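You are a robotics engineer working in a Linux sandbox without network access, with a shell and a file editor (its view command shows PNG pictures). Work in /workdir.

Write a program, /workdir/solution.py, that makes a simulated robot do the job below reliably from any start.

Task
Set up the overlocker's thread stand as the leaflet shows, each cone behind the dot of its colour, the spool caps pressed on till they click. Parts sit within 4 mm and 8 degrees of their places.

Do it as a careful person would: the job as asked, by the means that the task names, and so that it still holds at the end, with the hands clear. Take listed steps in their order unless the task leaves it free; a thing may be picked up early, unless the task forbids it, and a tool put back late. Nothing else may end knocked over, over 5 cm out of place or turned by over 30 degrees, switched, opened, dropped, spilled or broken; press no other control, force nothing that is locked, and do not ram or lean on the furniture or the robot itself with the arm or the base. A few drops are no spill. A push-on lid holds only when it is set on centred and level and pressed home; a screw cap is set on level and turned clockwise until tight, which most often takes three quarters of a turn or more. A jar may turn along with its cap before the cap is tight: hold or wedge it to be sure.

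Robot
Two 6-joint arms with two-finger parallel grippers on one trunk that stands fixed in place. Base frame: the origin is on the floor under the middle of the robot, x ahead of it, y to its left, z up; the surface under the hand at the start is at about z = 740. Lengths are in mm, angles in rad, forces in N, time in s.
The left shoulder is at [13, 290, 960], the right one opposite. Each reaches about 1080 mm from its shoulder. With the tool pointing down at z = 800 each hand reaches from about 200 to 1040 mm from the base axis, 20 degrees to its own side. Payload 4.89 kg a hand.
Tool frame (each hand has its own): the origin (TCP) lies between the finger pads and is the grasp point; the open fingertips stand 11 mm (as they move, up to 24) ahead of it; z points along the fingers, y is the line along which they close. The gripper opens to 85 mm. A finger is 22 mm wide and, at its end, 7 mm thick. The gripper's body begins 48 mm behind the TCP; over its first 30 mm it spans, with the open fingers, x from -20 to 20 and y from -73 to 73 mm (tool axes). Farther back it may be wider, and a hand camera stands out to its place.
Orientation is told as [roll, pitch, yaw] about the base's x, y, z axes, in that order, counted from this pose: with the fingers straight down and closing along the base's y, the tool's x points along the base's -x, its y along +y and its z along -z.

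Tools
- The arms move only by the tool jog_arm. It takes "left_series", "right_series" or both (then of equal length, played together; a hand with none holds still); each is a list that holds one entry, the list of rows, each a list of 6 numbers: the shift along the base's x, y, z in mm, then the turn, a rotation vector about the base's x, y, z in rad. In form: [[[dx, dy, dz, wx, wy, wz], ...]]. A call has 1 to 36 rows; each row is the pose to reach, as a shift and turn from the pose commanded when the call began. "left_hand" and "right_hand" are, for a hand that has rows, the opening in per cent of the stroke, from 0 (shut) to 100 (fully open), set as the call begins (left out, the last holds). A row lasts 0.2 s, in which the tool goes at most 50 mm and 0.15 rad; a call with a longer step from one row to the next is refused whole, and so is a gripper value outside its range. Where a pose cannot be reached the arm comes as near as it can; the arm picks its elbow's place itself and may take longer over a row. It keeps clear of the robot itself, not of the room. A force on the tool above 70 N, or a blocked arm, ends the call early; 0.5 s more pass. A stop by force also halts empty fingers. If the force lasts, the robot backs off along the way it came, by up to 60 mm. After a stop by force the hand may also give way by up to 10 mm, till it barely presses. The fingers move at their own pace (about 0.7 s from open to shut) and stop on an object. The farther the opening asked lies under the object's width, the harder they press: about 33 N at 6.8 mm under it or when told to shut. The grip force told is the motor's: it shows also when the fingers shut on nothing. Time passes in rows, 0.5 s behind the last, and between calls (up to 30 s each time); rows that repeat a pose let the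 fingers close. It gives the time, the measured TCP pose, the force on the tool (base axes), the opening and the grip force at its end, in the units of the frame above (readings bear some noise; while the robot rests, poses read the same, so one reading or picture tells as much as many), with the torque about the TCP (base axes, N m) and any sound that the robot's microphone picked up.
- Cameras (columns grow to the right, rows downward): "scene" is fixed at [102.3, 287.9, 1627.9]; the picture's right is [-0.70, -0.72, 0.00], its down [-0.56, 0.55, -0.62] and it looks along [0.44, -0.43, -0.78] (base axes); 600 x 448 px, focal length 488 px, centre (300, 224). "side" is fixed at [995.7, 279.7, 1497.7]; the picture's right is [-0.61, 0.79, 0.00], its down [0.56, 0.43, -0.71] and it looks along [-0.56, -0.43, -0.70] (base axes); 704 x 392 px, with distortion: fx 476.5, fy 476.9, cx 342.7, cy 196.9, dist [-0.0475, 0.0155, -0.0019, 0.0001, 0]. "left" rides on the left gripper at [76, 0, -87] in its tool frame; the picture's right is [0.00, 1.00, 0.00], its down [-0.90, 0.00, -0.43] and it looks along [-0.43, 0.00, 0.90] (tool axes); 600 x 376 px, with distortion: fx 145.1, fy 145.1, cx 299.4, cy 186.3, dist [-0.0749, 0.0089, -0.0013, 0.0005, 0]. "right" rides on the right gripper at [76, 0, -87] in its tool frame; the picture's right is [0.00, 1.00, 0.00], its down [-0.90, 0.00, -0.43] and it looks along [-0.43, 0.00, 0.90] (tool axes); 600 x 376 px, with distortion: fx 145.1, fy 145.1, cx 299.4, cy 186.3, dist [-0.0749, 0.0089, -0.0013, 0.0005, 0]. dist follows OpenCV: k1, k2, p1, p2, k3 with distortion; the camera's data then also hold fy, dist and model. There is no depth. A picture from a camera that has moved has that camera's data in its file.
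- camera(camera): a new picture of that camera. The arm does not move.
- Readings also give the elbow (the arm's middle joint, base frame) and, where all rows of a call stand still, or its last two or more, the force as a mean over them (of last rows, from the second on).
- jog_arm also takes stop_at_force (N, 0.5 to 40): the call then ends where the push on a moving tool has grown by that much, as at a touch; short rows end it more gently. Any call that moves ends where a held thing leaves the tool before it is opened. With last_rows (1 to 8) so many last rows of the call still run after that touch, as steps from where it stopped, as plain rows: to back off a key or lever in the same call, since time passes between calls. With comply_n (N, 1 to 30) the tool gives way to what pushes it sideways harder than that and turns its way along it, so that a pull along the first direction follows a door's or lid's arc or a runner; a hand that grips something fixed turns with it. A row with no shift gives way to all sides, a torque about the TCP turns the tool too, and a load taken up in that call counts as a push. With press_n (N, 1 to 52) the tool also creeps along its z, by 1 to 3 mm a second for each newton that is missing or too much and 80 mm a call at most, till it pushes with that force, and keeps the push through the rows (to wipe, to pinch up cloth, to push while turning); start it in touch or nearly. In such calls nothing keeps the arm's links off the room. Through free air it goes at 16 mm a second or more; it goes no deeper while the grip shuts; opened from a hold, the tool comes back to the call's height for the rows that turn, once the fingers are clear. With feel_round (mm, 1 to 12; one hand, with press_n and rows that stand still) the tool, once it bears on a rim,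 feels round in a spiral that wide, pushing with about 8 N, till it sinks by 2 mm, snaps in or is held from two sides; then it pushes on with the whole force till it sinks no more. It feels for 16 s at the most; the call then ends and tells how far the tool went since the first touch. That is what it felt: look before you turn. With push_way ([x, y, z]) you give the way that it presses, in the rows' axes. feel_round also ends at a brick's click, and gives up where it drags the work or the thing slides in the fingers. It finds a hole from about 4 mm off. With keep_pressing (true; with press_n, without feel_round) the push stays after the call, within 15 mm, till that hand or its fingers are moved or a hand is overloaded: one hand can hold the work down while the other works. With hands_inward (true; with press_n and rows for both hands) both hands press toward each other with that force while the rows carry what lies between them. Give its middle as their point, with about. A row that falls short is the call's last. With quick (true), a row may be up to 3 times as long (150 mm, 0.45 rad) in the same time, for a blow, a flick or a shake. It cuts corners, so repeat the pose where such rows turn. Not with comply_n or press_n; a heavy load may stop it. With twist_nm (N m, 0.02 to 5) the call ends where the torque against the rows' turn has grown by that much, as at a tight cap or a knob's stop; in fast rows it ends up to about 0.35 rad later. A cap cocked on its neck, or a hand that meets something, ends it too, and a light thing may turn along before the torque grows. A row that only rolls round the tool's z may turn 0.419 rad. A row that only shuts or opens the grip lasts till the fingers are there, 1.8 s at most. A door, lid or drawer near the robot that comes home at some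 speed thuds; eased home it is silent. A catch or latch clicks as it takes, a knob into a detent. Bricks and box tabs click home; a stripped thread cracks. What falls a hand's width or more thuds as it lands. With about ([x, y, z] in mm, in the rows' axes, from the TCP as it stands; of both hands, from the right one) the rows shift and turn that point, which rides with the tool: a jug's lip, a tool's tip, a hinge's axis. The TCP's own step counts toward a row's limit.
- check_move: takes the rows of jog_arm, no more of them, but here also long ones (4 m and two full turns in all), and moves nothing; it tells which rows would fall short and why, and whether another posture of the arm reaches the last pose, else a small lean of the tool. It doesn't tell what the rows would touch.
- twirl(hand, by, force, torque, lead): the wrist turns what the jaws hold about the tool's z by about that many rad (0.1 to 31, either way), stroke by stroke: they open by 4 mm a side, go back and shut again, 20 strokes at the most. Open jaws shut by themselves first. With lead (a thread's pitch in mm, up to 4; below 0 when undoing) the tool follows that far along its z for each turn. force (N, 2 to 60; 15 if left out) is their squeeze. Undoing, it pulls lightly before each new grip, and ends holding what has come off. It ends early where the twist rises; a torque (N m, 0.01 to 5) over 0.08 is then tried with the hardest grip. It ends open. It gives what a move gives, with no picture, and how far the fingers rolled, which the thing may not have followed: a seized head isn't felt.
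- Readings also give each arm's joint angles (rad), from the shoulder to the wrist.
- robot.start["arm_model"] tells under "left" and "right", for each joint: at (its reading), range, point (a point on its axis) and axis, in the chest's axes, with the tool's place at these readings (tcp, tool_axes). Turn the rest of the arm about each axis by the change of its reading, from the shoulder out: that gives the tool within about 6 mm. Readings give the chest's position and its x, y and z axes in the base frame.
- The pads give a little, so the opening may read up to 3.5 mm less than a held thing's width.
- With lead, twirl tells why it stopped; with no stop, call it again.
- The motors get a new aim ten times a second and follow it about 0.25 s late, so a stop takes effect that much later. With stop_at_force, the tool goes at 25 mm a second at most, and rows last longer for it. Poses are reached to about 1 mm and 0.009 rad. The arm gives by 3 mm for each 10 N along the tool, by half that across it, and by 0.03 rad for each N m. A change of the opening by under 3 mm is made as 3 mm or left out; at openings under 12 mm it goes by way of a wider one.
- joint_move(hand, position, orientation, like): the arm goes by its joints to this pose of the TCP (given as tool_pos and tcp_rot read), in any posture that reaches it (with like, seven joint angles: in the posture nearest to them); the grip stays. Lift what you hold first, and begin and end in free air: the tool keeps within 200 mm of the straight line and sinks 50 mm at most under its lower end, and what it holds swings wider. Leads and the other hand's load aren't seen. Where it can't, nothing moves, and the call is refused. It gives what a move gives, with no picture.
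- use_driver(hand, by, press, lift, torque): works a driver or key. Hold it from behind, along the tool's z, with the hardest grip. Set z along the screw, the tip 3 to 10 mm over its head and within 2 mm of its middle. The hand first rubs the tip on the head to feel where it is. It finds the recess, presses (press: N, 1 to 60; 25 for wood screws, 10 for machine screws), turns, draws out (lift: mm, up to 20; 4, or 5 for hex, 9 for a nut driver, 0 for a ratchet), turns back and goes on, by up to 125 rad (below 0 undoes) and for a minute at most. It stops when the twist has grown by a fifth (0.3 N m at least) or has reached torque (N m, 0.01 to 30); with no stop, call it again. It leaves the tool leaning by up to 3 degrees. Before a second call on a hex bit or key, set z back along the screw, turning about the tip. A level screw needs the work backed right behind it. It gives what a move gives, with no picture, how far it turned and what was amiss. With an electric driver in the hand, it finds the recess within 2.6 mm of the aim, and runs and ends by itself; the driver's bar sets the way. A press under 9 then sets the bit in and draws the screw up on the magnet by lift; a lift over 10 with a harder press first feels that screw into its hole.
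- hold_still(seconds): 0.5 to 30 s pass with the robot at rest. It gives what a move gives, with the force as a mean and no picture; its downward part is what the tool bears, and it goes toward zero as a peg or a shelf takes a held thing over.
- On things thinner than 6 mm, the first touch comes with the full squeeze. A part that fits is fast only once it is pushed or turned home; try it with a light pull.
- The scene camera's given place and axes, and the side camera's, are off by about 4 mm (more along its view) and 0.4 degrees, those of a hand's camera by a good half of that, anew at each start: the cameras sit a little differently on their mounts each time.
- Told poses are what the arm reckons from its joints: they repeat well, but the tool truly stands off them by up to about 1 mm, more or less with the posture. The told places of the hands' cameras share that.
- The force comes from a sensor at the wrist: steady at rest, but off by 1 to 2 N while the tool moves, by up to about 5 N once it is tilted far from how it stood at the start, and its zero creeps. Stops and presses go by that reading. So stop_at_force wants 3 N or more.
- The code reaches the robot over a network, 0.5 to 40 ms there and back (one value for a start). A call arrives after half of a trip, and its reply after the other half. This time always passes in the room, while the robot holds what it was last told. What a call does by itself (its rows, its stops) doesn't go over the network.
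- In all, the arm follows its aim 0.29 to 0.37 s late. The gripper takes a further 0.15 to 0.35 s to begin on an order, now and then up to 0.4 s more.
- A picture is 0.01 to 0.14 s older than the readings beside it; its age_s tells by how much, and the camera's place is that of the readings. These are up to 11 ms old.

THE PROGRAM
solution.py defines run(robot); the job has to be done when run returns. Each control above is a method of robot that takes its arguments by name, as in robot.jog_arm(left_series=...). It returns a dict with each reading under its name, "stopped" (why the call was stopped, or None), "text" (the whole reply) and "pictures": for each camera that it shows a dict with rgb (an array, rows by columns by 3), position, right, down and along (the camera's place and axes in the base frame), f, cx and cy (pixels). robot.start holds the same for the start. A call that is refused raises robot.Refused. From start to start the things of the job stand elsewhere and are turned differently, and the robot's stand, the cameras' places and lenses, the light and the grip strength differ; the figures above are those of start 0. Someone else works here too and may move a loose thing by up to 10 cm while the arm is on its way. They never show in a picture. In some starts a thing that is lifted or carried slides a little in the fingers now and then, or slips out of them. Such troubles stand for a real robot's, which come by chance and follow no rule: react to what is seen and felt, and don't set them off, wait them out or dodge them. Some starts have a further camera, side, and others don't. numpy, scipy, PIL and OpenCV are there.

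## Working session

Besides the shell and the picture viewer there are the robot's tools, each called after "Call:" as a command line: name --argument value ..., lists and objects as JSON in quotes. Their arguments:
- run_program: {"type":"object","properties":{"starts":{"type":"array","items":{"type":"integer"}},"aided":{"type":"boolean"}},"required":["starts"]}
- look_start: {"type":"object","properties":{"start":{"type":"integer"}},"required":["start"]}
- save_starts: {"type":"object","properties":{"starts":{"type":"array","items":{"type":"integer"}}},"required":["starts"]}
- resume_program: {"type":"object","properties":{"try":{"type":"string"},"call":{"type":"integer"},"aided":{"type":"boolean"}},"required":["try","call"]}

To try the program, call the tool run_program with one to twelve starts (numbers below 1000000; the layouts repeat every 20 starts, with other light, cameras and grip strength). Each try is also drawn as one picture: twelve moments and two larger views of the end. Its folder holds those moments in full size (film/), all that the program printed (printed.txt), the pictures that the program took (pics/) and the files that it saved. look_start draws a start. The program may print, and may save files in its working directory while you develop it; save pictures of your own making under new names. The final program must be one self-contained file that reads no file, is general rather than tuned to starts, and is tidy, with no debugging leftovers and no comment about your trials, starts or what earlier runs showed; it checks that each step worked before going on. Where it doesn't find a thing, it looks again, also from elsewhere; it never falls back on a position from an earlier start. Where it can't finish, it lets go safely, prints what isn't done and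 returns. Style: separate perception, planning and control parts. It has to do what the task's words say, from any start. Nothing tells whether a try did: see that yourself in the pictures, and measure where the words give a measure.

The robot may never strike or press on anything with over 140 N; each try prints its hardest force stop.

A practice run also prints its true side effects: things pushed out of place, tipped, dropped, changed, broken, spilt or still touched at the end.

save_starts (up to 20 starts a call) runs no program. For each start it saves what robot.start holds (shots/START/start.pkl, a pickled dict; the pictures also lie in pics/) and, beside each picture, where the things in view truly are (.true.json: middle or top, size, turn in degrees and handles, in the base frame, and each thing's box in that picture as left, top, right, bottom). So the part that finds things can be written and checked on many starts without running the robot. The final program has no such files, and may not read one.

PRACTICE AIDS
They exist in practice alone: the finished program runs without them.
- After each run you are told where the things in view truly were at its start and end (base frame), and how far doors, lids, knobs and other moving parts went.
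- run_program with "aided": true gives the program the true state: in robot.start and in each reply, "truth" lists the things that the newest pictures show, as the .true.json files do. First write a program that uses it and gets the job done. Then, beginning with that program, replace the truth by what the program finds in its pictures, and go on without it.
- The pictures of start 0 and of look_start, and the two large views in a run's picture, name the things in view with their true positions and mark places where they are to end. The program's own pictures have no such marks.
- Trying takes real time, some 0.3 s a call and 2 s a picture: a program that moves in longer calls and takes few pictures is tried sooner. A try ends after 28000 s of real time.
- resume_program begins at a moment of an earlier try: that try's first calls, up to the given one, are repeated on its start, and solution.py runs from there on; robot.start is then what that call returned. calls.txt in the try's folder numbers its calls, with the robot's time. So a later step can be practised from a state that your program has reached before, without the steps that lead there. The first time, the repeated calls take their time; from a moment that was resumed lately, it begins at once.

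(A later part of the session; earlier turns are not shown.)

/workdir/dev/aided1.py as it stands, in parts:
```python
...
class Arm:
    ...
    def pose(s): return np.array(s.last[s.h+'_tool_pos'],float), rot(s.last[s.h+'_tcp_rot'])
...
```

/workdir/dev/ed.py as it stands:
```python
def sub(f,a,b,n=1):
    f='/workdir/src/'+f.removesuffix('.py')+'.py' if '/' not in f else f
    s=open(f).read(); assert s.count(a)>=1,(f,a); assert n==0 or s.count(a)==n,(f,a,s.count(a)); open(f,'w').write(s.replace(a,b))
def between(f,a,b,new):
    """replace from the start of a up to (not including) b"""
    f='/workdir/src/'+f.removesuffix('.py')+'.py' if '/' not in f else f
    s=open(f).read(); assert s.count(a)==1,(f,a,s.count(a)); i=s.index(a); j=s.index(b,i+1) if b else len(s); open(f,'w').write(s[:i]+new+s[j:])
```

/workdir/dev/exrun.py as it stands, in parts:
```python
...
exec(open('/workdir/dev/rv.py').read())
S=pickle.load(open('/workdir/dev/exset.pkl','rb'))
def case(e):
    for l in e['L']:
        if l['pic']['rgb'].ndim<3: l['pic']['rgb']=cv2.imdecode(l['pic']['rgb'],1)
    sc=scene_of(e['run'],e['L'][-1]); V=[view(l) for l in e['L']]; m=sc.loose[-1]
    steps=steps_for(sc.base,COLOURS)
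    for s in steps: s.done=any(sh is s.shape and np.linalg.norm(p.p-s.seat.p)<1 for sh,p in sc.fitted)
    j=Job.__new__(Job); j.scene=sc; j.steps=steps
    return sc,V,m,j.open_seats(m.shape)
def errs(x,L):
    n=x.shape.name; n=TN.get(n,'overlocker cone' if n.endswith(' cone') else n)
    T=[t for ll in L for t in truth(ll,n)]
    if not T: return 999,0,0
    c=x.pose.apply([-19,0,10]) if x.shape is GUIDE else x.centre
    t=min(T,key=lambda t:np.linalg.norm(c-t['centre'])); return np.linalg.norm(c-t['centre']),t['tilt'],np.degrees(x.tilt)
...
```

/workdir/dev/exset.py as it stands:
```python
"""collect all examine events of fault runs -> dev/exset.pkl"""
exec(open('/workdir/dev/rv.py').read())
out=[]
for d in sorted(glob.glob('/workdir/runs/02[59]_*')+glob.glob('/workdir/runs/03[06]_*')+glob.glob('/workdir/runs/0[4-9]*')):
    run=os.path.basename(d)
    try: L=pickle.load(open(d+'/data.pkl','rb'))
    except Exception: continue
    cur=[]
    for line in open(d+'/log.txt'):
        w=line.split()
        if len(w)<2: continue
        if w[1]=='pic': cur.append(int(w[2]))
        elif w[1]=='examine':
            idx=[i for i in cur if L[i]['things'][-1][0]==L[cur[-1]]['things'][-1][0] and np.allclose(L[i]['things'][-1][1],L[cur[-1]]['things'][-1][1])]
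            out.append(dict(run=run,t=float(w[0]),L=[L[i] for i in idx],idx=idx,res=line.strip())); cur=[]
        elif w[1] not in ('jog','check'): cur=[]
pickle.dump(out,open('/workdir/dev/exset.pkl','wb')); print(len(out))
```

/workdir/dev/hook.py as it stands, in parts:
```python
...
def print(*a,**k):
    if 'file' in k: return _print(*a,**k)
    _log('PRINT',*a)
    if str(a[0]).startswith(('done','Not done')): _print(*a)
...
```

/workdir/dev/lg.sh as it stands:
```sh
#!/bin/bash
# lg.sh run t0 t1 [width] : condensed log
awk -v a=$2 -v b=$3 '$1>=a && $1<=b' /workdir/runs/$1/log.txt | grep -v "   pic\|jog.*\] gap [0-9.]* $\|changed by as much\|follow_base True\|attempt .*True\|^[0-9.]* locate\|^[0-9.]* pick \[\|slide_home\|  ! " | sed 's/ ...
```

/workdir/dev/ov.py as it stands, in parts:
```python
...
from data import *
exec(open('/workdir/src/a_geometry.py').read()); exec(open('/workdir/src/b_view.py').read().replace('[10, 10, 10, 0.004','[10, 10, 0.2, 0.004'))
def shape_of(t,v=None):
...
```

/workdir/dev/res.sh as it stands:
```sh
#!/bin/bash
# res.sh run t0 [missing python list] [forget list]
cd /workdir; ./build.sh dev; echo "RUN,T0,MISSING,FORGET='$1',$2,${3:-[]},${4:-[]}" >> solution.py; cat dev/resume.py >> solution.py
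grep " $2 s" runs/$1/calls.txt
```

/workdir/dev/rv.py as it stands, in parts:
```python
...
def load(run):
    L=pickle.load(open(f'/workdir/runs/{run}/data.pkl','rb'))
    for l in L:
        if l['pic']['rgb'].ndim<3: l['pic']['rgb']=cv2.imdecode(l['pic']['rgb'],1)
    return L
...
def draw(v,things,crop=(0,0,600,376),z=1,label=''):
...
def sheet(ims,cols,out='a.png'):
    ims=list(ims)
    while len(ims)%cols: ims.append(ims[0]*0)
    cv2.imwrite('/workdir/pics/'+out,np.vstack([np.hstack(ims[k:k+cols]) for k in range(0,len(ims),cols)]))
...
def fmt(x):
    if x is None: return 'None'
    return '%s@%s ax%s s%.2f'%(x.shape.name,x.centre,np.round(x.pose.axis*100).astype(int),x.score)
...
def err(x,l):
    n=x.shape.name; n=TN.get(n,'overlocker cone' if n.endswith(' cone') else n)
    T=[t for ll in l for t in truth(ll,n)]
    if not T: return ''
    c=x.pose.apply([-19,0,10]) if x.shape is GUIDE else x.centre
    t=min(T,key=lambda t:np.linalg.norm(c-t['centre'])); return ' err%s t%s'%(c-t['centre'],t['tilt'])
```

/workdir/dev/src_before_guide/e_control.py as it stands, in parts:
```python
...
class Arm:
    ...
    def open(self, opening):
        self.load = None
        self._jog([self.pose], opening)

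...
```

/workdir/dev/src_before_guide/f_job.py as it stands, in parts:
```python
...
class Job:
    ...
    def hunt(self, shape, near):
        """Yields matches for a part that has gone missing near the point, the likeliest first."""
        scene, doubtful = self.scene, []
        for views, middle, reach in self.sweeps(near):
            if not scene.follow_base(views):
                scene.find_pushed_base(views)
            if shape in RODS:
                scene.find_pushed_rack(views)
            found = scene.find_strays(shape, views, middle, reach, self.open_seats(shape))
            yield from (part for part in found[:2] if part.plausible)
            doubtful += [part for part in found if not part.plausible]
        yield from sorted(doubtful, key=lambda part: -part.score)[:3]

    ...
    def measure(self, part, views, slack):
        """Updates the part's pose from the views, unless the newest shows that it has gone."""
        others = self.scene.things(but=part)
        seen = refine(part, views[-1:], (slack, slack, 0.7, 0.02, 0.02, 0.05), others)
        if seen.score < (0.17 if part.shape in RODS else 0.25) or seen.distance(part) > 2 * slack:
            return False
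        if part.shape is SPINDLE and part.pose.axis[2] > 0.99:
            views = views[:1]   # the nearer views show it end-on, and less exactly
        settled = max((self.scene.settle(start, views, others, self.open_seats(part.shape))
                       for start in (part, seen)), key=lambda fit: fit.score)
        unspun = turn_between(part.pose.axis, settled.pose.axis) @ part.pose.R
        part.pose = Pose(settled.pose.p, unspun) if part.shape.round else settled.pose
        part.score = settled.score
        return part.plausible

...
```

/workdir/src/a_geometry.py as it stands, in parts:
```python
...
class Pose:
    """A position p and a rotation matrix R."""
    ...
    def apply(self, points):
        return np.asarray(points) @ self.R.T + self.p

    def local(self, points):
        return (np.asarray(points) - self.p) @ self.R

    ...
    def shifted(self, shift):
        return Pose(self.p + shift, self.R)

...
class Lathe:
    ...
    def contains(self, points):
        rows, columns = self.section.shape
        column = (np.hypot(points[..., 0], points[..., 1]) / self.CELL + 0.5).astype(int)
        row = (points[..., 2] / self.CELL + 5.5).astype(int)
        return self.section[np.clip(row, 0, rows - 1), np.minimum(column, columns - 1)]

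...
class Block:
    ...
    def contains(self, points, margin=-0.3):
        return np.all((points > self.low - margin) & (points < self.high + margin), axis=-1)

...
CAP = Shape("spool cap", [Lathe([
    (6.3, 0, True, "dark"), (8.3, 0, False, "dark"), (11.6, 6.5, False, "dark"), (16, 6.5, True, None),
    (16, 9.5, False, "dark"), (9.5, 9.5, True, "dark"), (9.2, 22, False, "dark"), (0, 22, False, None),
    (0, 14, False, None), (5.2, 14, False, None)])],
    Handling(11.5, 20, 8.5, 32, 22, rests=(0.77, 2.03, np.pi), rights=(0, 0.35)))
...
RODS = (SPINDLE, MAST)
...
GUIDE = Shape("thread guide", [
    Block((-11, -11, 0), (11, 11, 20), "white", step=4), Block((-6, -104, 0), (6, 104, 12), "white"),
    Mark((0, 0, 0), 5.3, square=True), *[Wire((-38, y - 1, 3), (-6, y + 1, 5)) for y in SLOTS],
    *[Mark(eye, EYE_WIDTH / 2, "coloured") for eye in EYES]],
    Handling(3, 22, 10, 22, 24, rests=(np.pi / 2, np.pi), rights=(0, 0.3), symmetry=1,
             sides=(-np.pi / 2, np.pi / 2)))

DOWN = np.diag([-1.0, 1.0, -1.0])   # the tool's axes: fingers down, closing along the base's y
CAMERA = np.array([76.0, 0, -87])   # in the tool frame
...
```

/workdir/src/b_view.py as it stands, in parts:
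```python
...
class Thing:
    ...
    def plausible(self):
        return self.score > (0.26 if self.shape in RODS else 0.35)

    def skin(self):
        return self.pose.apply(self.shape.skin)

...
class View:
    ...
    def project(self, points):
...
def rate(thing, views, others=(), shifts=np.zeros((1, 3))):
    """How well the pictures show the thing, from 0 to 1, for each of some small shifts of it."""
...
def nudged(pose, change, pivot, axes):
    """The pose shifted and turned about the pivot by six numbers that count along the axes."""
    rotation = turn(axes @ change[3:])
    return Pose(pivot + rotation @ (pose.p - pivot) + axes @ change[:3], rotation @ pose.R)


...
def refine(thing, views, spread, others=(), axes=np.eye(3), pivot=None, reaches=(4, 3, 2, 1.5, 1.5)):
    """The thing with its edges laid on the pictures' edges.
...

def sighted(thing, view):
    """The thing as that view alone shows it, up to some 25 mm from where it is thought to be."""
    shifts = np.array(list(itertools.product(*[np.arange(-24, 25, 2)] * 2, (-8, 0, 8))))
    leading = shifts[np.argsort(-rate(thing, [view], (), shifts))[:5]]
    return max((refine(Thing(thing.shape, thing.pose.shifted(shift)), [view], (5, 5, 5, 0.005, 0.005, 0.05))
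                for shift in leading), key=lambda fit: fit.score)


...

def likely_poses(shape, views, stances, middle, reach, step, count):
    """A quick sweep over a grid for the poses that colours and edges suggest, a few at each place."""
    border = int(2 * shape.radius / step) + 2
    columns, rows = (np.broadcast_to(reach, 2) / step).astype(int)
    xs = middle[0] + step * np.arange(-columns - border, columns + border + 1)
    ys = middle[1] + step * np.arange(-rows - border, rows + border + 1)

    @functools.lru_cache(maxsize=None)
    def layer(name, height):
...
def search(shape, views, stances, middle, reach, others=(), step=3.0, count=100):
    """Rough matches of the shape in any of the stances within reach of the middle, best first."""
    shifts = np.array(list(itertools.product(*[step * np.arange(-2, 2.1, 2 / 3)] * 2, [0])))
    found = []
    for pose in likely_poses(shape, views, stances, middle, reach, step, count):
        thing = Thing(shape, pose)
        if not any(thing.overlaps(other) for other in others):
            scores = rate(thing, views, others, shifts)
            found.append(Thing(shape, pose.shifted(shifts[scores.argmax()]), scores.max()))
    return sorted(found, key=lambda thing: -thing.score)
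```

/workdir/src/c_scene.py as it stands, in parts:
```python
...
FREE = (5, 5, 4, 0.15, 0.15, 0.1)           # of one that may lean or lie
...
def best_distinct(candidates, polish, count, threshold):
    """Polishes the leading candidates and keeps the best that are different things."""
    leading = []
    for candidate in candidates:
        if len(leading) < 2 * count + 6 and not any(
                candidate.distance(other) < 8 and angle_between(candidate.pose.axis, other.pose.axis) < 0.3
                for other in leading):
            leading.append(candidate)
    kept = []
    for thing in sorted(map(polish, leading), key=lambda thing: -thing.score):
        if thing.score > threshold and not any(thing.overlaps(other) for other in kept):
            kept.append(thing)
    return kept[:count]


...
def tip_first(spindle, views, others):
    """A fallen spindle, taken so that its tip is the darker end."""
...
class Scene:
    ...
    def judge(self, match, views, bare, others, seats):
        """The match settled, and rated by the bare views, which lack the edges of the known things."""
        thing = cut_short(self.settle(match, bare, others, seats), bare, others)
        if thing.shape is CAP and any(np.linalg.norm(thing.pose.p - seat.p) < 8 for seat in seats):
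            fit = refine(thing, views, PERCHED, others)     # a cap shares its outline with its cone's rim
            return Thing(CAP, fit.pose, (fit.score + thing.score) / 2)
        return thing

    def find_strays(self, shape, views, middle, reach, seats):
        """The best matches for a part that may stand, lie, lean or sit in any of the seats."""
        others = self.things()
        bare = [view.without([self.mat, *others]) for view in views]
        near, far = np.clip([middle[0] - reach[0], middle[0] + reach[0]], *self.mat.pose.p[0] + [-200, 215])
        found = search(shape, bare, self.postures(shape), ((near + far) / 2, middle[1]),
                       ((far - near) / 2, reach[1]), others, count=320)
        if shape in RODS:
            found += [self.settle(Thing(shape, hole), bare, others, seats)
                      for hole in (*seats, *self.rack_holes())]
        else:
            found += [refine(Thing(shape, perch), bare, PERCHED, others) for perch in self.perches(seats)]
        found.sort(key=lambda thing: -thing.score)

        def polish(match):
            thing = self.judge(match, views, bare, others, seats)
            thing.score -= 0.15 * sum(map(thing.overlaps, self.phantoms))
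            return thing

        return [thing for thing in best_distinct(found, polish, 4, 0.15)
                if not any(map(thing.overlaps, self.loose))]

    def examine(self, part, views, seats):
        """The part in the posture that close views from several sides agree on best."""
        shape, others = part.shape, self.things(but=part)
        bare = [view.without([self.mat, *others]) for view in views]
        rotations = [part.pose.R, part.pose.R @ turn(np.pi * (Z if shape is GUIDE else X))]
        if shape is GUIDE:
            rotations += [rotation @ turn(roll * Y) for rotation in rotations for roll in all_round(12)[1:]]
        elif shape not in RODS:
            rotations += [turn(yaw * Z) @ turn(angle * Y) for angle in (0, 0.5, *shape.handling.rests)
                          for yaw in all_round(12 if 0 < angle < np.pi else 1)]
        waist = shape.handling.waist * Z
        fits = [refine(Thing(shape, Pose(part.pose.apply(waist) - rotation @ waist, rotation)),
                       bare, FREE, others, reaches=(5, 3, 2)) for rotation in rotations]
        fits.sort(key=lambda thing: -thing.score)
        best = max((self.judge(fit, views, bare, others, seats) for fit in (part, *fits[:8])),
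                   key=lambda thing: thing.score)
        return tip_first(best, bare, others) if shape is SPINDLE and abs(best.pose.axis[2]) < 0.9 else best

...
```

```bash
cd /workdir && cat > dev/excmp.py <<'E'
import pickle,sys,glob,numpy as np
def rd(n):
    R={}
    for f in glob.glob(f'/workdir/tmp/{n}[01].pkl'): R.update(pickle.load(open(f,'rb')))
    return R
def cls(r):
    run,t,n,s,e,tt,tm,e0,cpu=r
    ok=s>(0.26 if n in('spindle','mast') else 0.35)
    dt=abs(tt-tm)
    if n=='mast': dt=min(dt,abs(180-tt-tm))
    good=e<4.5 and dt<12
    if e==999: return 'notruth+' if ok else 'notruth-'
    if ok: return 'good' if good else ('WRONG' if e<30 else 'GHOST')
    return 'MISS' if e0<30 else 'rejected'
A=rd(sys.argv[1]); import collections
print(collections.Counter(map(cls,A.values())),'cpu %.1f'%np.mean([r[-1] for r in A.values()]))
f=lambda r:'%s s%.2f err%.0f tilt %d/%d'%(cls(r),*r[3:7])
if len(sys.argv)==2:
    for i in sorted(A):
        if cls(A[i]) in('WRONG','MISS','GHOST'): print(i,*A[i][:3],f(A[i]),'e0 %.0f'%A[i][7])
else:
    B=rd(sys.argv[2]); print(collections.Counter(map(cls,B.values())),'cpu %.1f'%np.mean([r[-1] for r in B.values()]))
    for i in sorted(B):
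        if cls(A[i])!=cls(B[i]): print(i,*A[i][:3],f(A[i]),'=>',f(B[i]))
E
python dev/excmp.py old
```

```text
Counter({'good': 280, 'GHOST': 106, 'rejected': 29, 'MISS': 21, 'WRONG': 9}) cpu 2.2
10 025_start400 739.0 spool cap GHOST s0.75 err266 tilt 0/179 e0 266
11 025_start400 849.9 spool cap GHOST s0.47 err126 tilt 0/44 e0 126
13 025_start400 1037.5 spool cap GHOST s0.77 err116 tilt 0/179 e0 116
14 025_start400 1099.6 spool cap GHOST s0.76 err116 tilt 0/179 e0 116
15 025_start400 1160.2 spool cap GHOST s0.76 err116 tilt 0/179 e0 116
16 025_start400 1220.1 spool cap GHOST s0.76 err116 tilt 0/179 e0 116
17 025_start400 1280.0 spool cap GHOST s0.77 err116 tilt 0/179 e0 116
18 025_start400 1340.6 spool cap GHOST s0.78 err116 tilt 0/179 e0 116
19 025_start400 1399.8 spool cap GHOST s0.77 err116 tilt 0/179 e0 116
20 025_start400 1458.5 spool cap GHOST s0.78 err116 tilt 0/179 e0 116
21 025_start400 1519.2 spool cap GHOST s0.78 err116 tilt 0/179 e0 116
22 025_start400 1579.3 spool cap GHOST s0.77 err116 tilt 0/179 e0 116
23 025_start400 1639.1 spool cap GHOST s0.77 err116 tilt 0/179 e0 116
24 025_start400 1699.6 spool cap GHOST s0.77 err116 tilt 0/179 e0 116
25 025_start400 1759.1 spool cap GHOST s0.76 err116 tilt 0/179 e0 116
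26 025_start400 1818.2 spool cap GHOST s0.77 err116 tilt 0/179 e0 116
27 025_start400 1877.9 spool cap GHOST s0.77 err116 tilt 0/179 e0 116
28 025_start400 1937.6 spool cap GHOST s0.76 err116 tilt 0/179 e0 116
29 025_start400 1996.6 spool cap GHOST s0.76 err116 tilt 0/179 e0 116
30 025_start400 2056.2 spool cap GHOST s0.77 err116 tilt 0/179 e0 116
31 025_start400 2116.4 spool cap GHOST s0.78 err116 tilt 0/179 e0 116
32 025_start400 2176.0 spool cap GHOST s0.74 err116 tilt 0/179 e0 116
33 025_start400 2236.3 spool cap GHOST s0.75 err116 tilt 0/179 e0 116
34 025_start400 2297.1 spool cap GHOST s0.77 err116 tilt 0/179 e0 116
35 025_start400 2357.4 spool cap GHOST s0.76 err116 tilt 0/179 e0 116
36 025_start400 2418.1 spool cap GHOST s0.77 err116 tilt 0/179 e0 116
37 025_start400 2478.0 spool cap GHOST s0.78 err116 tilt 0/179 e0 116
38 025_start400 2537.8 spool cap GHOST s0.78 err116 tilt 0/179 e0 116
39 025_start400 2598.0 spool cap GHOST s0.77 err116 tilt 0/179 e0 116
40 025_start400 2657.7 spool cap GHOST s0.76 err116 tilt 0/179 e0 116
41 025_start400 2781.8 thread guide MISS s0.19 err9 tilt 93/59 e0 26
42 025_start400 2797.3 thread guide MISS s0.24 err7 tilt 93/58 e0 26
46 025_start401 715.6 spool cap GHOST s0.73 err261 tilt 0/179 e0 260
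50 025_start402 534.3 spool cap GHOST s0.64 err121 tilt 0/0 e0 121
51 025_start402 630.3 spool cap GHOST s0.55 err129 tilt 0/116 e0 130
52 025_start402 790.1 spool cap GHOST s0.65 err184 tilt 0/0 e0 184
56 025_start406 739.7 spool cap GHOST s0.65 err179 tilt 0/0 e0 179
73 025_start409 1493.1 spool cap GHOST s0.73 err135 tilt 0/0 e0 134
92 025_start410 806.1 spool cap GHOST s0.62 err83 tilt 0/0 e0 83
93 025_start410 917.4 spool cap GHOST s0.47 err149 tilt 0/116 e0 150
94 025_start410 1023.9 spool cap GHOST s0.54 err71 tilt 0/116 e0 72
95 025_start410 1083.8 spool cap GHOST s0.55 err72 tilt 0/116 e0 72
96 025_start410 1144.0 spool cap GHOST s0.53 err71 tilt 0/116 e0 71
97 025_start410 1203.1 spool cap GHOST s0.54 err72 tilt 0/116 e0 72
98 025_start410 1262.0 spool cap GHOST s0.53 err71 tilt 0/116 e0 72
99 025_start410 1321.2 spool cap GHOST s0.55 err71 tilt 0/116 e0 71
100 025_start410 1380.5 spool cap GHOST s0.54 err71 tilt 0/116 e0 72
101 025_start410 1439.9 spool cap GHOST s0.55 err71 tilt 0/116 e0 72
102 025_start410 1498.3 spool cap GHOST s0.55 err71 tilt 0/116 e0 71
103 025_start410 1556.8 spool cap GHOST s0.56 err71 tilt 0/116 e0 72
104 025_start410 1616.1 spool cap GHOST s0.54 err71 tilt 0/116 e0 72
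105 025_start410 1675.5 spool cap GHOST s0.56 err71 tilt 0/116 e0 72
106 025_start410 1735.2 spool cap GHOST s0.52 err71 tilt 0/116 e0 72
107 025_start410 1794.7 spool cap GHOST s0.55 err71 tilt 0/116 e0 71
108 025_start410 1853.8 spool cap GHOST s0.56 err71 tilt 0/116 e0 71
109 025_start410 1912.4 spool cap GHOST s0.54 err71 tilt 0/116 e0 71
110 025_start410 1971.3 spool cap GHOST s0.55 err71 tilt 0/116 e0 72
111 025_start410 2030.6 spool cap GHOST s0.54 err71 tilt 0/116 e0 71
112 025_start410 2089.1 spool cap GHOST s0.56 err71 tilt 0/116 e0 72
113 025_start410 2147.6 spool cap GHOST s0.53 err71 tilt 0/116 e0 71
114 025_start410 2206.6 spool cap GHOST s0.53 err71 tilt 0/116 e0 72
115 025_start410 2265.3 spool cap GHOST s0.56 err71 tilt 0/116 e0 72
116 025_start410 2324.4 spool cap GHOST s0.56 err71 tilt 0/116 e0 72
117 025_start410 2383.8 spool cap GHOST s0.56 err71 tilt 0/116 e0 72
118 025_start410 2444.4 spool cap GHOST s0.53 err71 tilt 0/116 e0 71
119 025_start410 2504.7 spool cap GHOST s0.55 err71 tilt 0/116 e0 72
120 025_start410 2564.6 spool cap GHOST s0.56 err71 tilt 0/116 e0 72
121 025_start410 2624.0 spool cap GHOST s0.56 err71 tilt 0/116 e0 72
129 025_start419 767.2 spool cap GHOST s0.51 err68 tilt 0/44 e0 68
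148 029_start401 1366.3 spool cap GHOST s0.46 err138 tilt 0/1 e0 137
149 029_start401 1381.7 spool cap GHOST s0.47 err138 tilt 0/7 e0 137
150 029_start401 1397.2 spool cap GHOST s0.46 err138 tilt 0/7 e0 138
165 029_start401 3787.7 spool cap MISS s0.32 err7 tilt 115/44 e0 7
166 029_start401 3842.1 spool cap WRONG s0.36 err3 tilt 115/34 e0 8
169 029_start401 3941.0 spool cap MISS s0.35 err8 tilt 115/44 e0 8
172 029_start401 4036.9 spool cap WRONG s0.35 err7 tilt 115/44 e0 7
176 029_start401 4178.8 spool cap MISS s0.28 err6 tilt 0/44 e0 13
189 029_start403 953.8 spool cap GHOST s0.65 err100 tilt 0/0 e0 100
195 029_start404 708.1 spool cap GHOST s0.69 err244 tilt 0/0 e0 244
200 029_start404 1020.4 spool cap GHOST s0.66 err120 tilt 0/5 e0 124
201 029_start404 1131.0 thread guide MISS s0.08 err9 tilt 0/0 e0 9
217 029_start407 676.6 red cone WRONG s0.38 err10 tilt 78/93 e0 8
222 029_start407 1059.5 spool cap GHOST s0.58 err163 tilt 0/0 e0 163
230 029_start408 1593.7 spool cap GHOST s0.72 err75 tilt 0/0 e0 75
231 029_start408 1697.1 spool cap GHOST s0.72 err124 tilt 0/0 e0 124
233 029_start409 579.6 spool cap GHOST s0.62 err147 tilt 0/0 e0 146
242 029_start410 947.9 spool cap GHOST s0.66 err168 tilt 0/44 e0 167
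244 029_start410 1025.9 spool cap GHOST s0.67 err166 tilt 0/0 e0 167
245 029_start410 1106.8 spool cap GHOST s0.71 err129 tilt 0/0 e0 128
249 030_start401 687.0 spool cap GHOST s0.63 err94 tilt 0/0 e0 94
250 030_start401 841.0 thread guide WRONG s0.36 err9 tilt 172/168 e0 8
251 030_start401 904.9 thread guide WRONG s0.41 err19 tilt 172/0 e0 19
252 030_start401 1028.0 thread guide WRONG s0.38 err19 tilt 172/0 e0 20
253 030_start401 1137.6 thread guide WRONG s0.48 err13 tilt 172/5 e0 15
289 030_start408 901.3 spool cap GHOST s0.45 err226 tilt 0/116 e0 226
290 030_start408 948.6 spool cap GHOST s0.49 err419 tilt 0/116 e0 419
291 030_start408 992.6 spool cap GHOST s0.76 err422 tilt 0/0 e0 419
300 030_start411 887.8 spool cap GHOST s0.49 err321 tilt 0/0 e0 321
302 030_start411 1075.2 mast GHOST s0.31 err248 tilt 0/89 e0 238
314 030_start412 807.2 red cone WRONG s0.58 err5 tilt 0/3 e0 8
315 030_start412 954.3 spool cap GHOST s0.79 err260 tilt 0/179 e0 260
316 030_start412 1004.2 spool cap GHOST s0.76 err419 tilt 0/179 e0 419
317 030_start412 1047.2 spool cap GHOST s0.52 err418 tilt 0/116 e0 419
318 030_start412 1093.0 spool cap GHOST s0.73 err420 tilt 0/0 e0 418
319 030_start412 1177.0 spool cap GHOST s0.50 err134 tilt 0/116 e0 135
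320 030_start412 1221.8 spool cap GHOST s0.52 err105 tilt 0/116 e0 106
321 030_start412 1266.2 spool cap GHOST s0.70 err109 tilt 0/0 e0 105
322 030_start412 1349.9 spool cap GHOST s0.61 err423 tilt 0/0 e0 423
328 030_start413 478.5 cone holder MISS s0.20 err4 tilt 0/179 e0 15
338 030_start414 1020.8 thread guide MISS s0.30 err39 tilt 151/150 e0 4
339 030_start414 1036.0 thread guide MISS s0.30 err38 tilt 151/150 e0 5
340 030_start414 1051.4 thread guide MISS s0.10 err21 tilt 151/179 e0 22
346 030_start415 734.4 spool cap GHOST s0.61 err61 tilt 0/0 e0 61
347 030_start415 870.4 spool cap GHOST s0.59 err272 tilt 0/0 e0 272
352 030_start416 760.2 spool cap GHOST s0.69 err65 tilt 0/0 e0 66
354 030_start416 945.0 thread guide MISS s0.06 err9 tilt 0/0 e0 10
368 036_start422 773.0 spool cap GHOST s0.52 err235 tilt 0/1 e0 235
374 036_start424 414.9 cone holder WRONG s0.38 err5 tilt 22/17 e0 7
377 036_start424 630.9 cone holder MISS s0.18 err11 tilt 22/121 e0 10
395 036_start425 1122.8 thread guide MISS s0.32 err0 tilt 180/179 e0 3
397 036_start425 1162.8 thread guide MISS s0.15 err28 tilt 180/179 e0 27
400 036_start426 588.7 red cone MISS s0.17 err15 tilt 66/93 e0 15
401 036_start426 606.6 red cone MISS s0.17 err15 tilt 66/93 e0 15
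402 036_start426 624.2 red cone MISS s0.04 err24 tilt 66/93 e0 23
409 036_start427 779.5 mast GHOST s0.47 err37 tilt 90/89 e0 36
412 036_start427 1031.7 thread guide MISS s0.31 err6 tilt 159/0 e0 10
413 036_start427 1089.9 thread guide MISS s0.33 err6 tilt 159/0 e0 6
414 036_start427 1105.1 thread guide MISS s0.34 err33 tilt 159/0 e0 6
433 036_start439 556.9 blue cone MISS s0.18 err10 tilt 94/93 e0 12
437 036_start439 933.5 spool cap GHOST s0.74 err139 tilt 0/0 e0 139
438 036_start439 1081.7 spool cap GHOST s0.76 err78 tilt 0/0 e0 77
439 036_start439 1159.6 spool cap GHOST s0.75 err78 tilt 0/0 e0 77
440 036_start439 1238.7 spool cap GHOST s0.75 err78 tilt 0/0 e0 77
441 036_start439 1318.8 spool cap GHOST s0.75 err77 tilt 0/0 e0 77
442 036_start439 1399.1 spool cap GHOST s0.76 err77 tilt 0/0 e0 77
443 036_start439 1478.8 spool cap GHOST s0.75 err77 tilt 0/0 e0 77
```

```bash
cd /workdir && python - <<'E'
import pickle
S=pickle.load(open('/workdir/dev/exset.pkl','rb'))
keep=[41,42,165,166,169,172,176,201,217,250,251,252,253,302,314,328,338,339,340,354,374,377,395,397,400,401,402,409,412,413,414,433]
pickle.dump({i:S[i] for i in keep},open('/workdir/tmp/hard.pkl','wb'))
E
cat > tmp/t.py <<'E'
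__name__='x'
src=open('/workdir/dev/exrun.py').read().replace("dev/exset.pkl","tmp/hard.pkl"); exec(src)
ims=[]
for i in map(int,sys.argv[1:]):
    e=S[i]; sc,V,m,seats=case(e); x=sc.examine(m,V,seats); print(i,e['run'],e['t'],fmt(m),'->',fmt(x),err(x,e['L']))
    for v in (V+V)[:3]:
        c=v.project(x.centre); x0,y0=int(np.clip(c[0]-125,0,350)),int(np.clip(c[1]-75,0,226))
        ims.append(draw(v,[x],(x0,y0,x0+250,y0+150),2.4,i))
sheet(ims,3)
E
python tmp/t.py 41 201 354 395 338
```

```text
41 025_start400 2781.8 thread guide@[ 574. -132.  784.] ax[  0   0 100] s0.00 -> thread guide@[ 571.2 -132.6  789.1] ax[86  3 51] s0.19  err[-6.5  6.1 -0.6] t93
201 029_start404 1131.0 thread guide@[355.2 -30.5 758.7] ax[  0   0 100] s0.00 -> thread guide@[355.3 -30.6 758.2] ax[  0   0 100] s0.08  err[-8.7 -1.1 -0.8] t0
354 030_start416 945.0 thread guide@[407.    0.7 760. ] ax[  0   0 100] s0.00 -> thread guide@[408.1   0.4 759.3] ax[  0   0 100] s0.06  err[-8.8  1.7  0.3] t0
395 036_start425 1122.8 thread guide@[563.4 -42.7 786.5] ax[  3   2 100] s0.00 -> thread guide@[565.2 -42.1 782.9] ax[   0    0 -100] s0.32  err[ 0.2 -0.  -0.1] t180
338 030_start414 1020.8 thread guide@[586.1 -61.6 784.8] ax[15  3 99] s0.00 -> thread guide@[586.8 -58.1 787.9] ax[-50  -2 -87] s0.30  err[-33.6   0.4  19.4] t151
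```

View /workdir/pics/a.png

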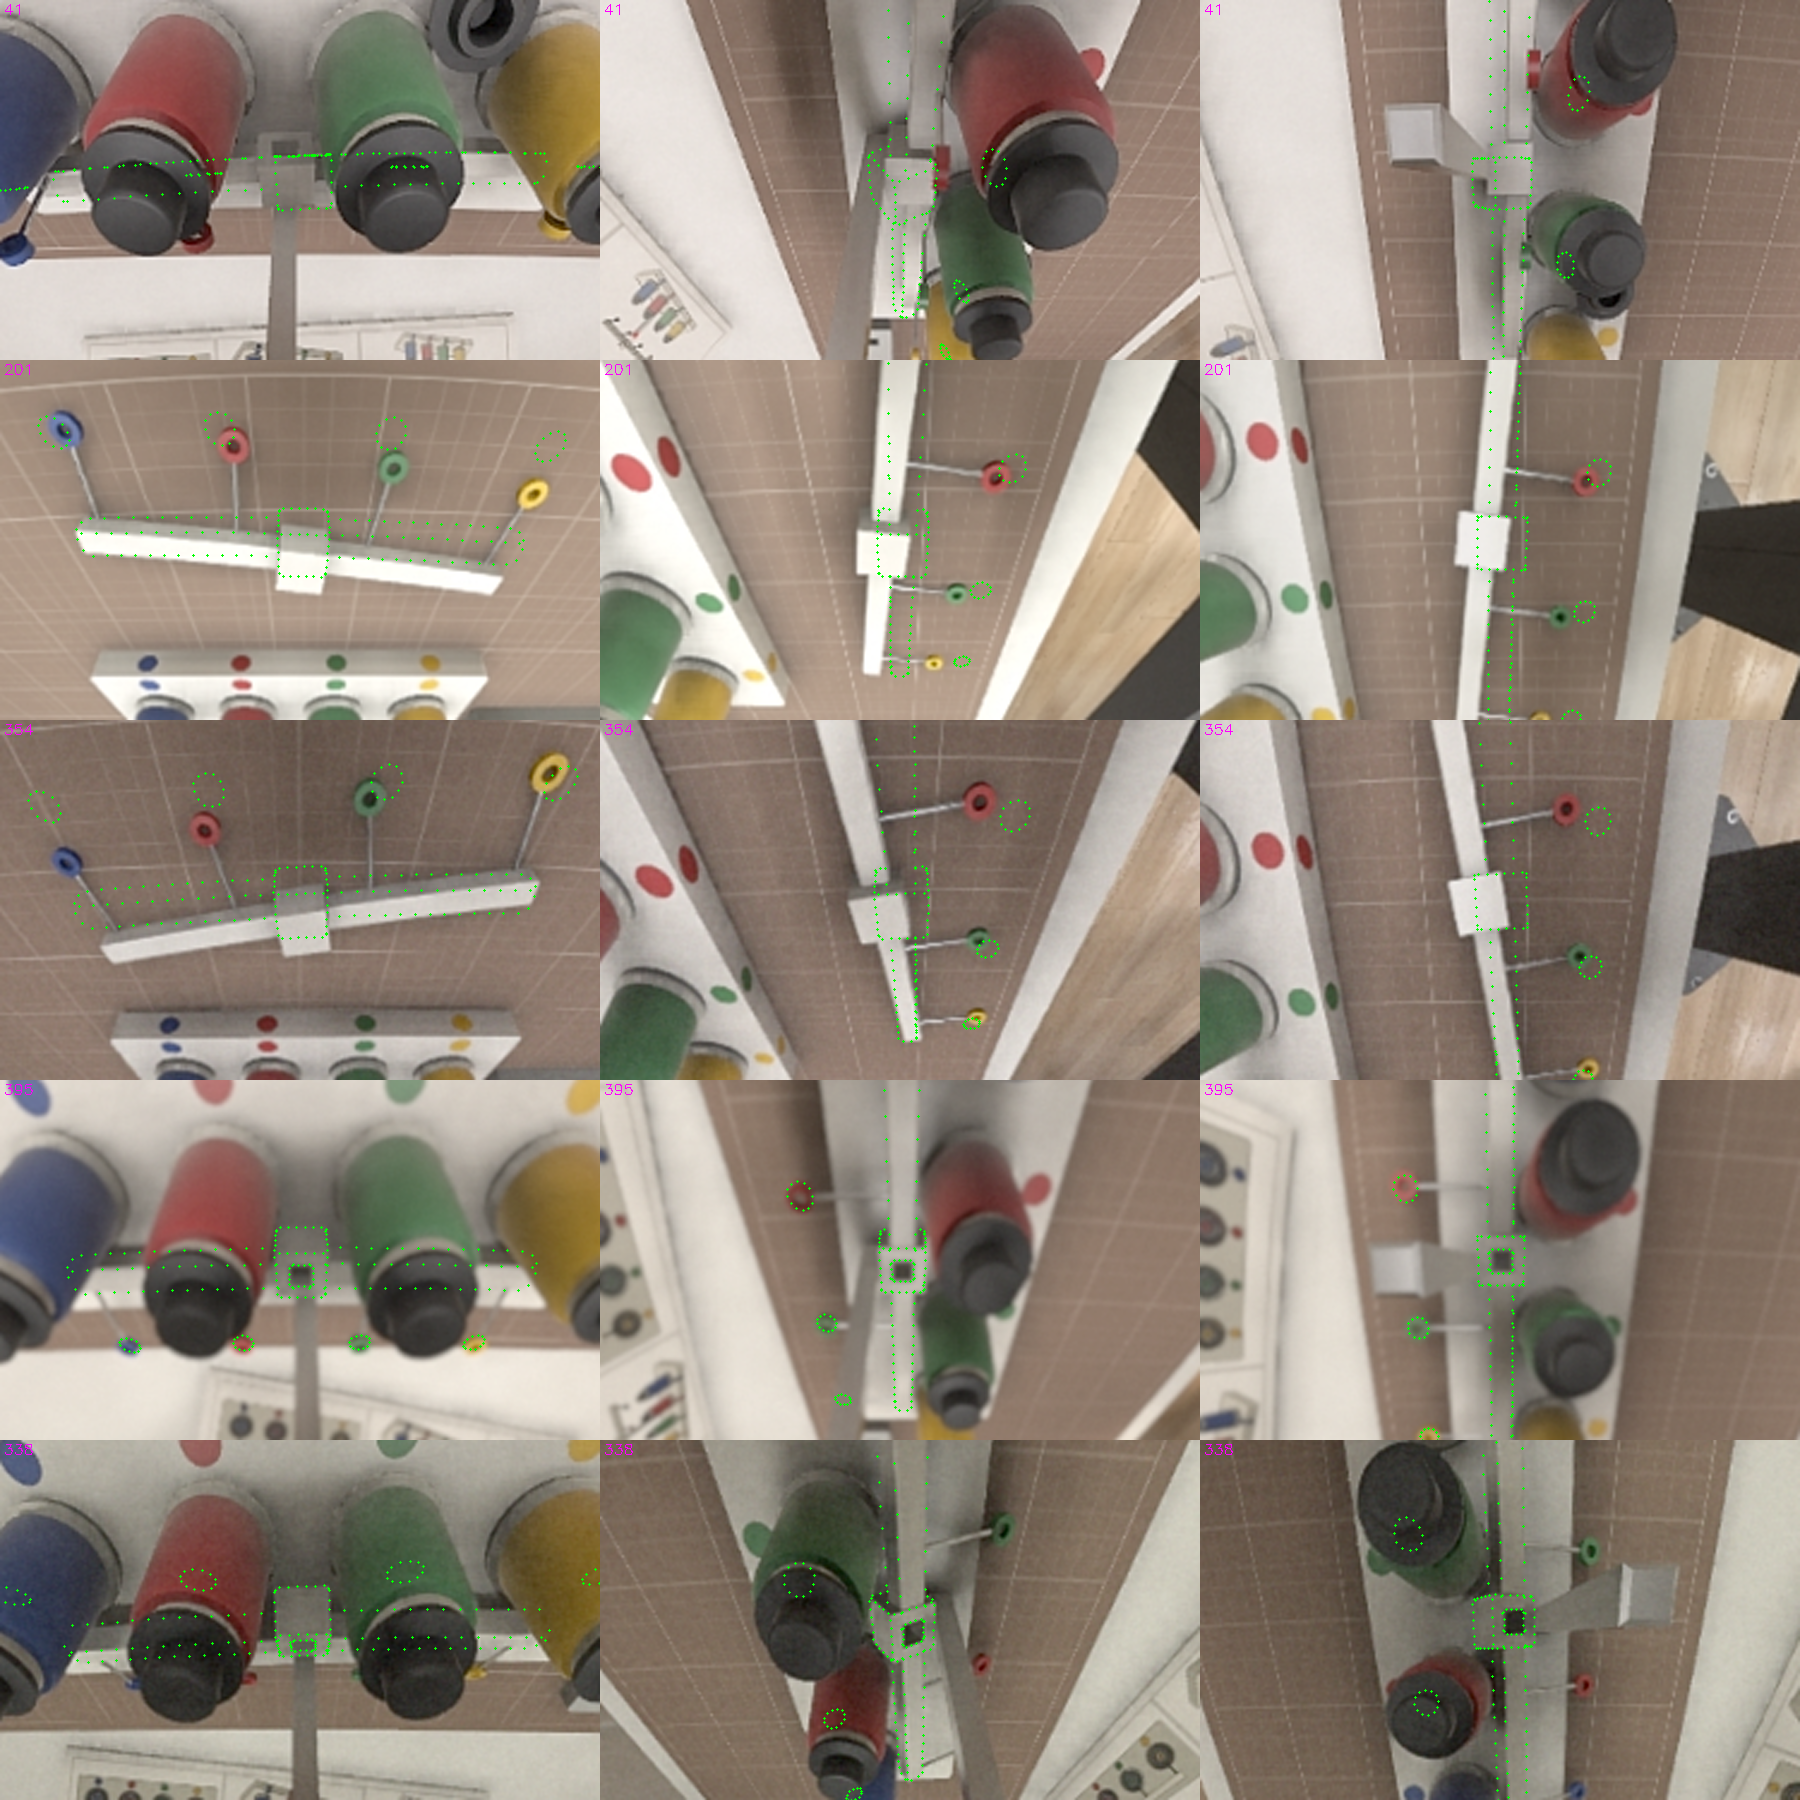

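```bash
cd /workdir && cat > tmp/e.py <<'E'
exec(open('/workdir/dev/ed.py').read())
sub('b_view','''def sighted(thing, view):''','''def snapped_to(thing, views, spread, others):
    """Like refine, for a thing that may be a centimetre off."""
    shifts = 3.0 * np.array(list(itertools.product(range(-3, 4), repeat=3)))
    scores = rate(thing, views, others, shifts) - 0.002 * np.linalg.norm(shifts, axis=1)
    return refine(Thing(thing.shape, thing.pose.shifted(shifts[scores.argmax()])), views, spread, others,
                  reaches=(5, 3, 2))


def jolted(thing, chance):
    """The thing turned at random, so that its surface moves by some millimetres."""
    squares = (thing.shape.skin - thing.shape.middle).var(0)
    angles = chance.normal(size=3) * 5 / np.sqrt(squares.sum() - squares)
    return Thing(thing.shape, nudged(thing.pose, np.r_[0, 0, 0, angles], thing.centre, thing.pose.R))


def sighted(thing, view):''')
between('c_scene','''        fits = [refine(Thing(shape, Pose(part.pose.apply(waist)''','''        return tip_first(best''','''        starts = [Thing(shape, Pose(part.pose.apply(waist) - rotation @ waist, rotation))
                  for rotation in rotations]
        fits = best_first(refine(start, bare, FREE, others, reaches=(5, 3, 2)) for start in starts)
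        fits = best_first(self.judge(fit, views, bare, others, seats) for fit in (part, *fits[:8]))
        chance = np.random.default_rng(0)
        for _ in range(4):      # a part that leans on something may be in any posture
            if shape in RODS or fits[0].score > 0.6:
                break
            leaps = best_first(snapped_to(start, bare, FREE, others) for start in starts)
            fits = best_first([*fits, *[self.judge(fit, views, bare, others, seats) for fit in leaps[:4]]])
            starts = [jolted(fit, chance) for fit in (*fits[:2], *leaps[:4]) for _ in range(4)]
        best = fits[0]
''')
sub('b_view','''def likely_poses(''','''def best_first(things):
    return sorted(things, key=lambda thing: -thing.score)


def likely_poses(''')
sub('b_view','''    return sorted(found, key=lambda thing: -thing.score)''','''    return best_first(found)''')
sub('c_scene','''sorted(map(polish, leading), key=lambda thing: -thing.score)''','best_first(map(polish, leading))')
sub('c_scene','''        found.sort(key=lambda thing: -thing.score)
''','')
sub('c_scene','best_distinct(found, polish, 4, 0.15)','best_distinct(best_first(found), polish, 4, 0.15)')
sub('f_job','sorted(doubtful, key=lambda part: -part.score)[:3]','best_first(doubtful)[:3]')
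E
python tmp/e.py; cat > dev/exhard.py <<'E'
__name__='x'
exec(open('/workdir/dev/exrun.py').read().replace("dev/exset.pkl","tmp/hard.pkl"))
k=int(sys.argv[1])
for i in (list(map(int,sys.argv[2:])) or list(S))[k::2]:
    e=S[i]; sc,V,m,seats=case(e); t0=time.process_time(); x=sc.examine(m,V,seats)
    print(i,x.shape.name,'s%.2f err %.0f tilt %d/%d'%(x.score,*errs(x,e['L'])),'e0 %.0f cpu %.0f'%(errs(m,e['L'])[0],time.process_time()-t0),flush=True)
E
export OMP_NUM_THREADS=1 OPENBLAS_NUM_THREADS=1; (python dev/exhard.py 0 & python dev/exhard.py 1; wait) | sort -n
```

```text
41 thread guide s0.44 err 0 tilt 93/93 e0 26 cpu 19
42 thread guide s0.44 err 0 tilt 93/93 e0 26 cpu 19
165 spool cap s0.43 err 1 tilt 115/116 e0 7 cpu 10
166 spool cap s0.56 err 2 tilt 115/116 e0 8 cpu 9
169 spool cap s0.55 err 2 tilt 115/116 e0 8 cpu 9
172 spool cap s0.54 err 2 tilt 115/116 e0 7 cpu 9
176 spool cap s0.67 err 1 tilt 0/0 e0 13 cpu 4
201 thread guide s0.81 err 1 tilt 0/0 e0 9 cpu 8
217 red cone s0.59 err 1 tilt 78/78 e0 8 cpu 17
250 thread guide s0.68 err 1 tilt 172/170 e0 8 cpu 6
251 thread guide s0.68 err 1 tilt 172/170 e0 19 cpu 9
252 thread guide s0.67 err 0 tilt 172/172 e0 20 cpu 9
253 thread guide s0.67 err 1 tilt 172/171 e0 15 cpu 6
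302 mast s0.31 err 248 tilt 0/89 e0 238 cpu 1
314 red cone s0.70 err 1 tilt 0/0 e0 8 cpu 7
328 cone holder s0.74 err 1 tilt 0/0 e0 15 cpu 4
338 thread guide s0.30 err 39 tilt 151/150 e0 4 cpu 19
339 thread guide s0.31 err 1 tilt 151/152 e0 5 cpu 18
340 thread guide s0.34 err 34 tilt 151/0 e0 22 cpu 18
354 thread guide s0.79 err 1 tilt 0/0 e0 10 cpu 8
374 cone holder s0.67 err 1 tilt 22/21 e0 7 cpu 4
377 cone holder s0.66 err 1 tilt 22/21 e0 10 cpu 5
395 thread guide s0.32 err 0 tilt 180/179 e0 3 cpu 20
397 thread guide s0.42 err 1 tilt 180/179 e0 27 cpu 20
400 red cone s0.60 err 1 tilt 66/66 e0 15 cpu 10
401 red cone s0.61 err 1 tilt 66/66 e0 15 cpu 14
402 red cone s0.35 err 4 tilt 66/112 e0 23 cpu 17
409 mast s0.47 err 37 tilt 90/89 e0 36 cpu 1
412 thread guide s0.35 err 3 tilt 159/162 e0 10 cpu 19
413 thread guide s0.34 err 38 tilt 159/158 e0 6 cpu 19
414 thread guide s0.35 err 38 tilt 159/158 e0 6 cpu 19
433 blue cone s0.64 err 1 tilt 94/93 e0 12 cpu 5
```

```bash
cd /workdir && cat > tmp/e.py <<'E'
exec(open('/workdir/dev/ed.py').read())
between('c_scene','''        fits = best_first(refine(start, bare''','''        return tip_first(best''','''        fits = best_first(refine(start, bare, FREE, others, reaches=(5, 3, 2)) for start in starts)
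        fits = best_first(self.judge(fit, views, bare, others, seats) for fit in (part, *fits[:8]))
        best, chance = fits[0], np.random.default_rng(0)
        for _ in range(4):      # a part that leans on something may be in any posture
            if shape in RODS or best.score > 0.6:
                break
            fits = best_first(self.judge(snapped_to(start, bare, FREE, others), views, bare, others, seats)
                              for start in starts)
            best = best_first([best, fits[0]])[0]
            starts = [jolted(fit, chance) for fit in (best, *fits[:4]) for _ in range(4)]
''')
sub('c_scene','''            return Thing(CAP, fit.pose, (fit.score + thing.score) / 2)
''','''            return Thing(CAP, fit.pose, (fit.score + thing.score) / 2)
        if thing.shape is GUIDE:    # its eyes cannot be hidden inside a cone
            thing.score -= 0.05 * sum(other.shape.contains(other.pose.local(thing.skin())).sum() > 6
                                      for other in others if other.shape.round)
''')
sub('b_view','0.26 if self.shape in RODS else 0.35','0.26 if self.shape in FAINT else 0.35')
sub('f_job','0.17 if part.shape in RODS else 0.25','0.17 if part.shape in FAINT else 0.25')
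sub('a_geometry','''             sides=(-np.pi / 2, np.pi / 2)))
''','''             sides=(-np.pi / 2, np.pi / 2)))
FAINT = (*RODS, GUIDE)      # these hardly stand out against the base
''')
E
python tmp/e.py; export OMP_NUM_THREADS=1 OPENBLAS_NUM_THREADS=1; L="41 338 339 340 395 397 402 412 413 414 251 217"; (python dev/exhard.py 0 $L & python dev/exhard.py 1 $L; wait) | sort -n
```

```text
41 thread guide s0.44 err 0 tilt 93/93 e0 26 cpu 29
217 red cone s0.59 err 1 tilt 78/78 e0 8 cpu 28
251 thread guide s0.68 err 1 tilt 172/170 e0 19 cpu 13
338 thread guide s0.36 err 3 tilt 151/155 e0 4 cpu 27
339 thread guide s0.36 err 2 tilt 151/154 e0 5 cpu 29
340 thread guide s0.35 err 1 tilt 151/152 e0 22 cpu 26
395 thread guide s0.32 err 0 tilt 180/179 e0 3 cpu 31
397 thread guide s0.42 err 1 tilt 180/179 e0 27 cpu 30
402 red cone s0.64 err 1 tilt 66/67 e0 23 cpu 20
412 thread guide s0.35 err 3 tilt 159/162 e0 10 cpu 29
413 thread guide s0.34 err 1 tilt 159/159 e0 6 cpu 28
414 thread guide s0.37 err 2 tilt 159/160 e0 6 cpu 27
```

```bash
cd /workdir && dev/lg.sh 036_start425 1030 1075 200; grep "   pic" runs/036_start425/log.txt | awk '$1>1030 && $1<1070'; dev/lg.sh 036_start427 985 1025 200; grep "   pic" runs/036_start427/log.txt | awk '$1>985 && $1<1020'
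```

```text
1031.5 measure [thread guide@[419.5 -40.2 759.4] ax[0 0 100] s0.80 (err [-0.5 -0.2 0.4] tilt 0)] -> True
1035.7 measure [thread guide@[419.6 -40.1 759.5] ax[0 0 100] s0.80 (err [-0.4 -0.1 0.6] tilt 0)] -> True
1038.9 PRINT FAULT thread guide row 20 of 24 [570.0, -40.6, 950.2]
1045.9 PRINT thread guide at +0: the thread guide slipped out of the fingers
1059.4 find_strays -> [thread guide@[563.4 -42.7 786.5] ax[3 2 100] s0.28 (err [-1.6 -0.5 2.9] tilt 180)]
1031.5    pic 156
1035.7    pic 157
1053.2    pic 158
1056.3    pic 159
1059.4    pic 160
985.5 measure [thread guide@[520.7 9.7 759.1] ax[0 0 100] s0.75 (err [0.7 -0.2 0.1] tilt 0)] -> True
988.2 measure [thread guide@[520.7 9.8 759.2] ax[0 0 100] s0.76 (err [0.7 -0.2 0.2] tilt 0)] -> True
992.0 PRINT FAULT thread guide row 20 of 24 [670.7, 8.2, 950.4]
998.9 PRINT thread guide at +0: the thread guide slipped out of the fingers
1011.8 find_strays -> [thread guide@[666.3 8.8 791.9] ax[19 0 98] s0.42 (err [3.9 -1.3 9.3] tilt 159), thread guide@[755.1 141. 775.8] ax[0 0 100] s0.17 (err [55.1 130.7 -3.2] tilt 159)]
985.5    pic 149
988.2    pic 150
1006.0    pic 151
1009.0    pic 152
1011.8    pic 153
```

```bash
cd /workdir; dev/res.sh 036_start425 1053.2 "[('thread guide',(570,-40,950))]"
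```

```text
2363 solution.py
638 1053.2 s jog_arm
639 1053.2 s camera
```

Call:
resume_program --try "036_start425" --call 639 --aided true

```text
start 425: the program ran to its end; ended at 1573 s after 298 calls; force stops 0; side effects: none; picture: runs/037_start425/film.png
truly, at the start (base frame, mm): thread stand base middle [545.0, -40.0, 761.0], turned -90.0 degrees; spindle middle [595.0, 325.0, 797.0], turned -90.0 degrees; cone holder middle [327.0, -301.0, 760.0], turned 73.0 degrees; overlocker cone middle [395.0, 170.0, 782.0], turned -90.0 degrees; spindle middle [595.0, 280.0, 797.0], turned -90.0 degrees; cone holder middle [606.0, -390.0, 762.0], turned 78.0 degrees; overlocker cone middle [482.0, 236.0, 782.0], turned 127.0 degrees; spindle middle [595.0, 235.0, 797.0], turned -90.0 degrees; cone holder middle [369.0, -386.0, 762.0], turned -26.0 degrees; overlocker cone middle [506.0, 145.0, 782.0], turned 43.0 degrees; spindle middle [595.0, 190.0, 797.0], turned -90.0 degrees; cone holder middle [497.0, -361.0, 762.0], turned 121.0 degrees; overlocker cone middle [395.0, 260.0, 782.0], turned -90.0 degrees; square mast middle [595.0, 145.0, 824.0], turned -90.0 degrees; thread guide middle [401.0, -40.0, 759.0], turned -90.0 degrees; spool cap middle [550.0, -240.0, 760.0], turned -90.0 degrees
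truly, at the end (base frame, mm): thread stand base middle [545.0, -40.0, 761.0], turned -90.0 degrees; spindle middle [536.0, -136.0, 803.0], turned -93.0 degrees; cone holder middle [537.0, -72.0, 786.0], turned 144.0 degrees; overlocker cone middle [535.0, 56.0, 810.0], turned -142.0 degrees; spindle middle [537.0, -72.0, 803.0], turned -90.0 degrees; cone holder middle [536.0, -8.0, 786.0], turned 82.0 degrees; overlocker cone middle [535.0, -8.0, 810.0], turned 129.0 degrees; spindle middle [536.0, -8.0, 803.0], turned -11.0 degrees; cone holder middle [536.0, 56.0, 786.0], turned 8.0 degrees; overlocker cone middle [536.0, -72.0, 810.0], turned 14.0 degrees; spindle middle [536.0, 56.0, 803.0], turned -91.0 degrees; cone holder middle [536.0, -136.0, 786.0], turned 119.0 degrees; overlocker cone middle [535.0, -137.0, 810.0], turned -89.0 degrees; square mast middle [584.0, -40.0, 830.0], turned -90.0 degrees; thread guide middle [582.0, -41.0, 780.0], turned -90.0 degrees; spool cap middle [535.0, -136.0, 848.0], turned -84.0 degrees
Not done: thread guide at +0 mm along the base
done 17/18 clock 1573 cpu 120 calls 270 pics 42 taps {}
```

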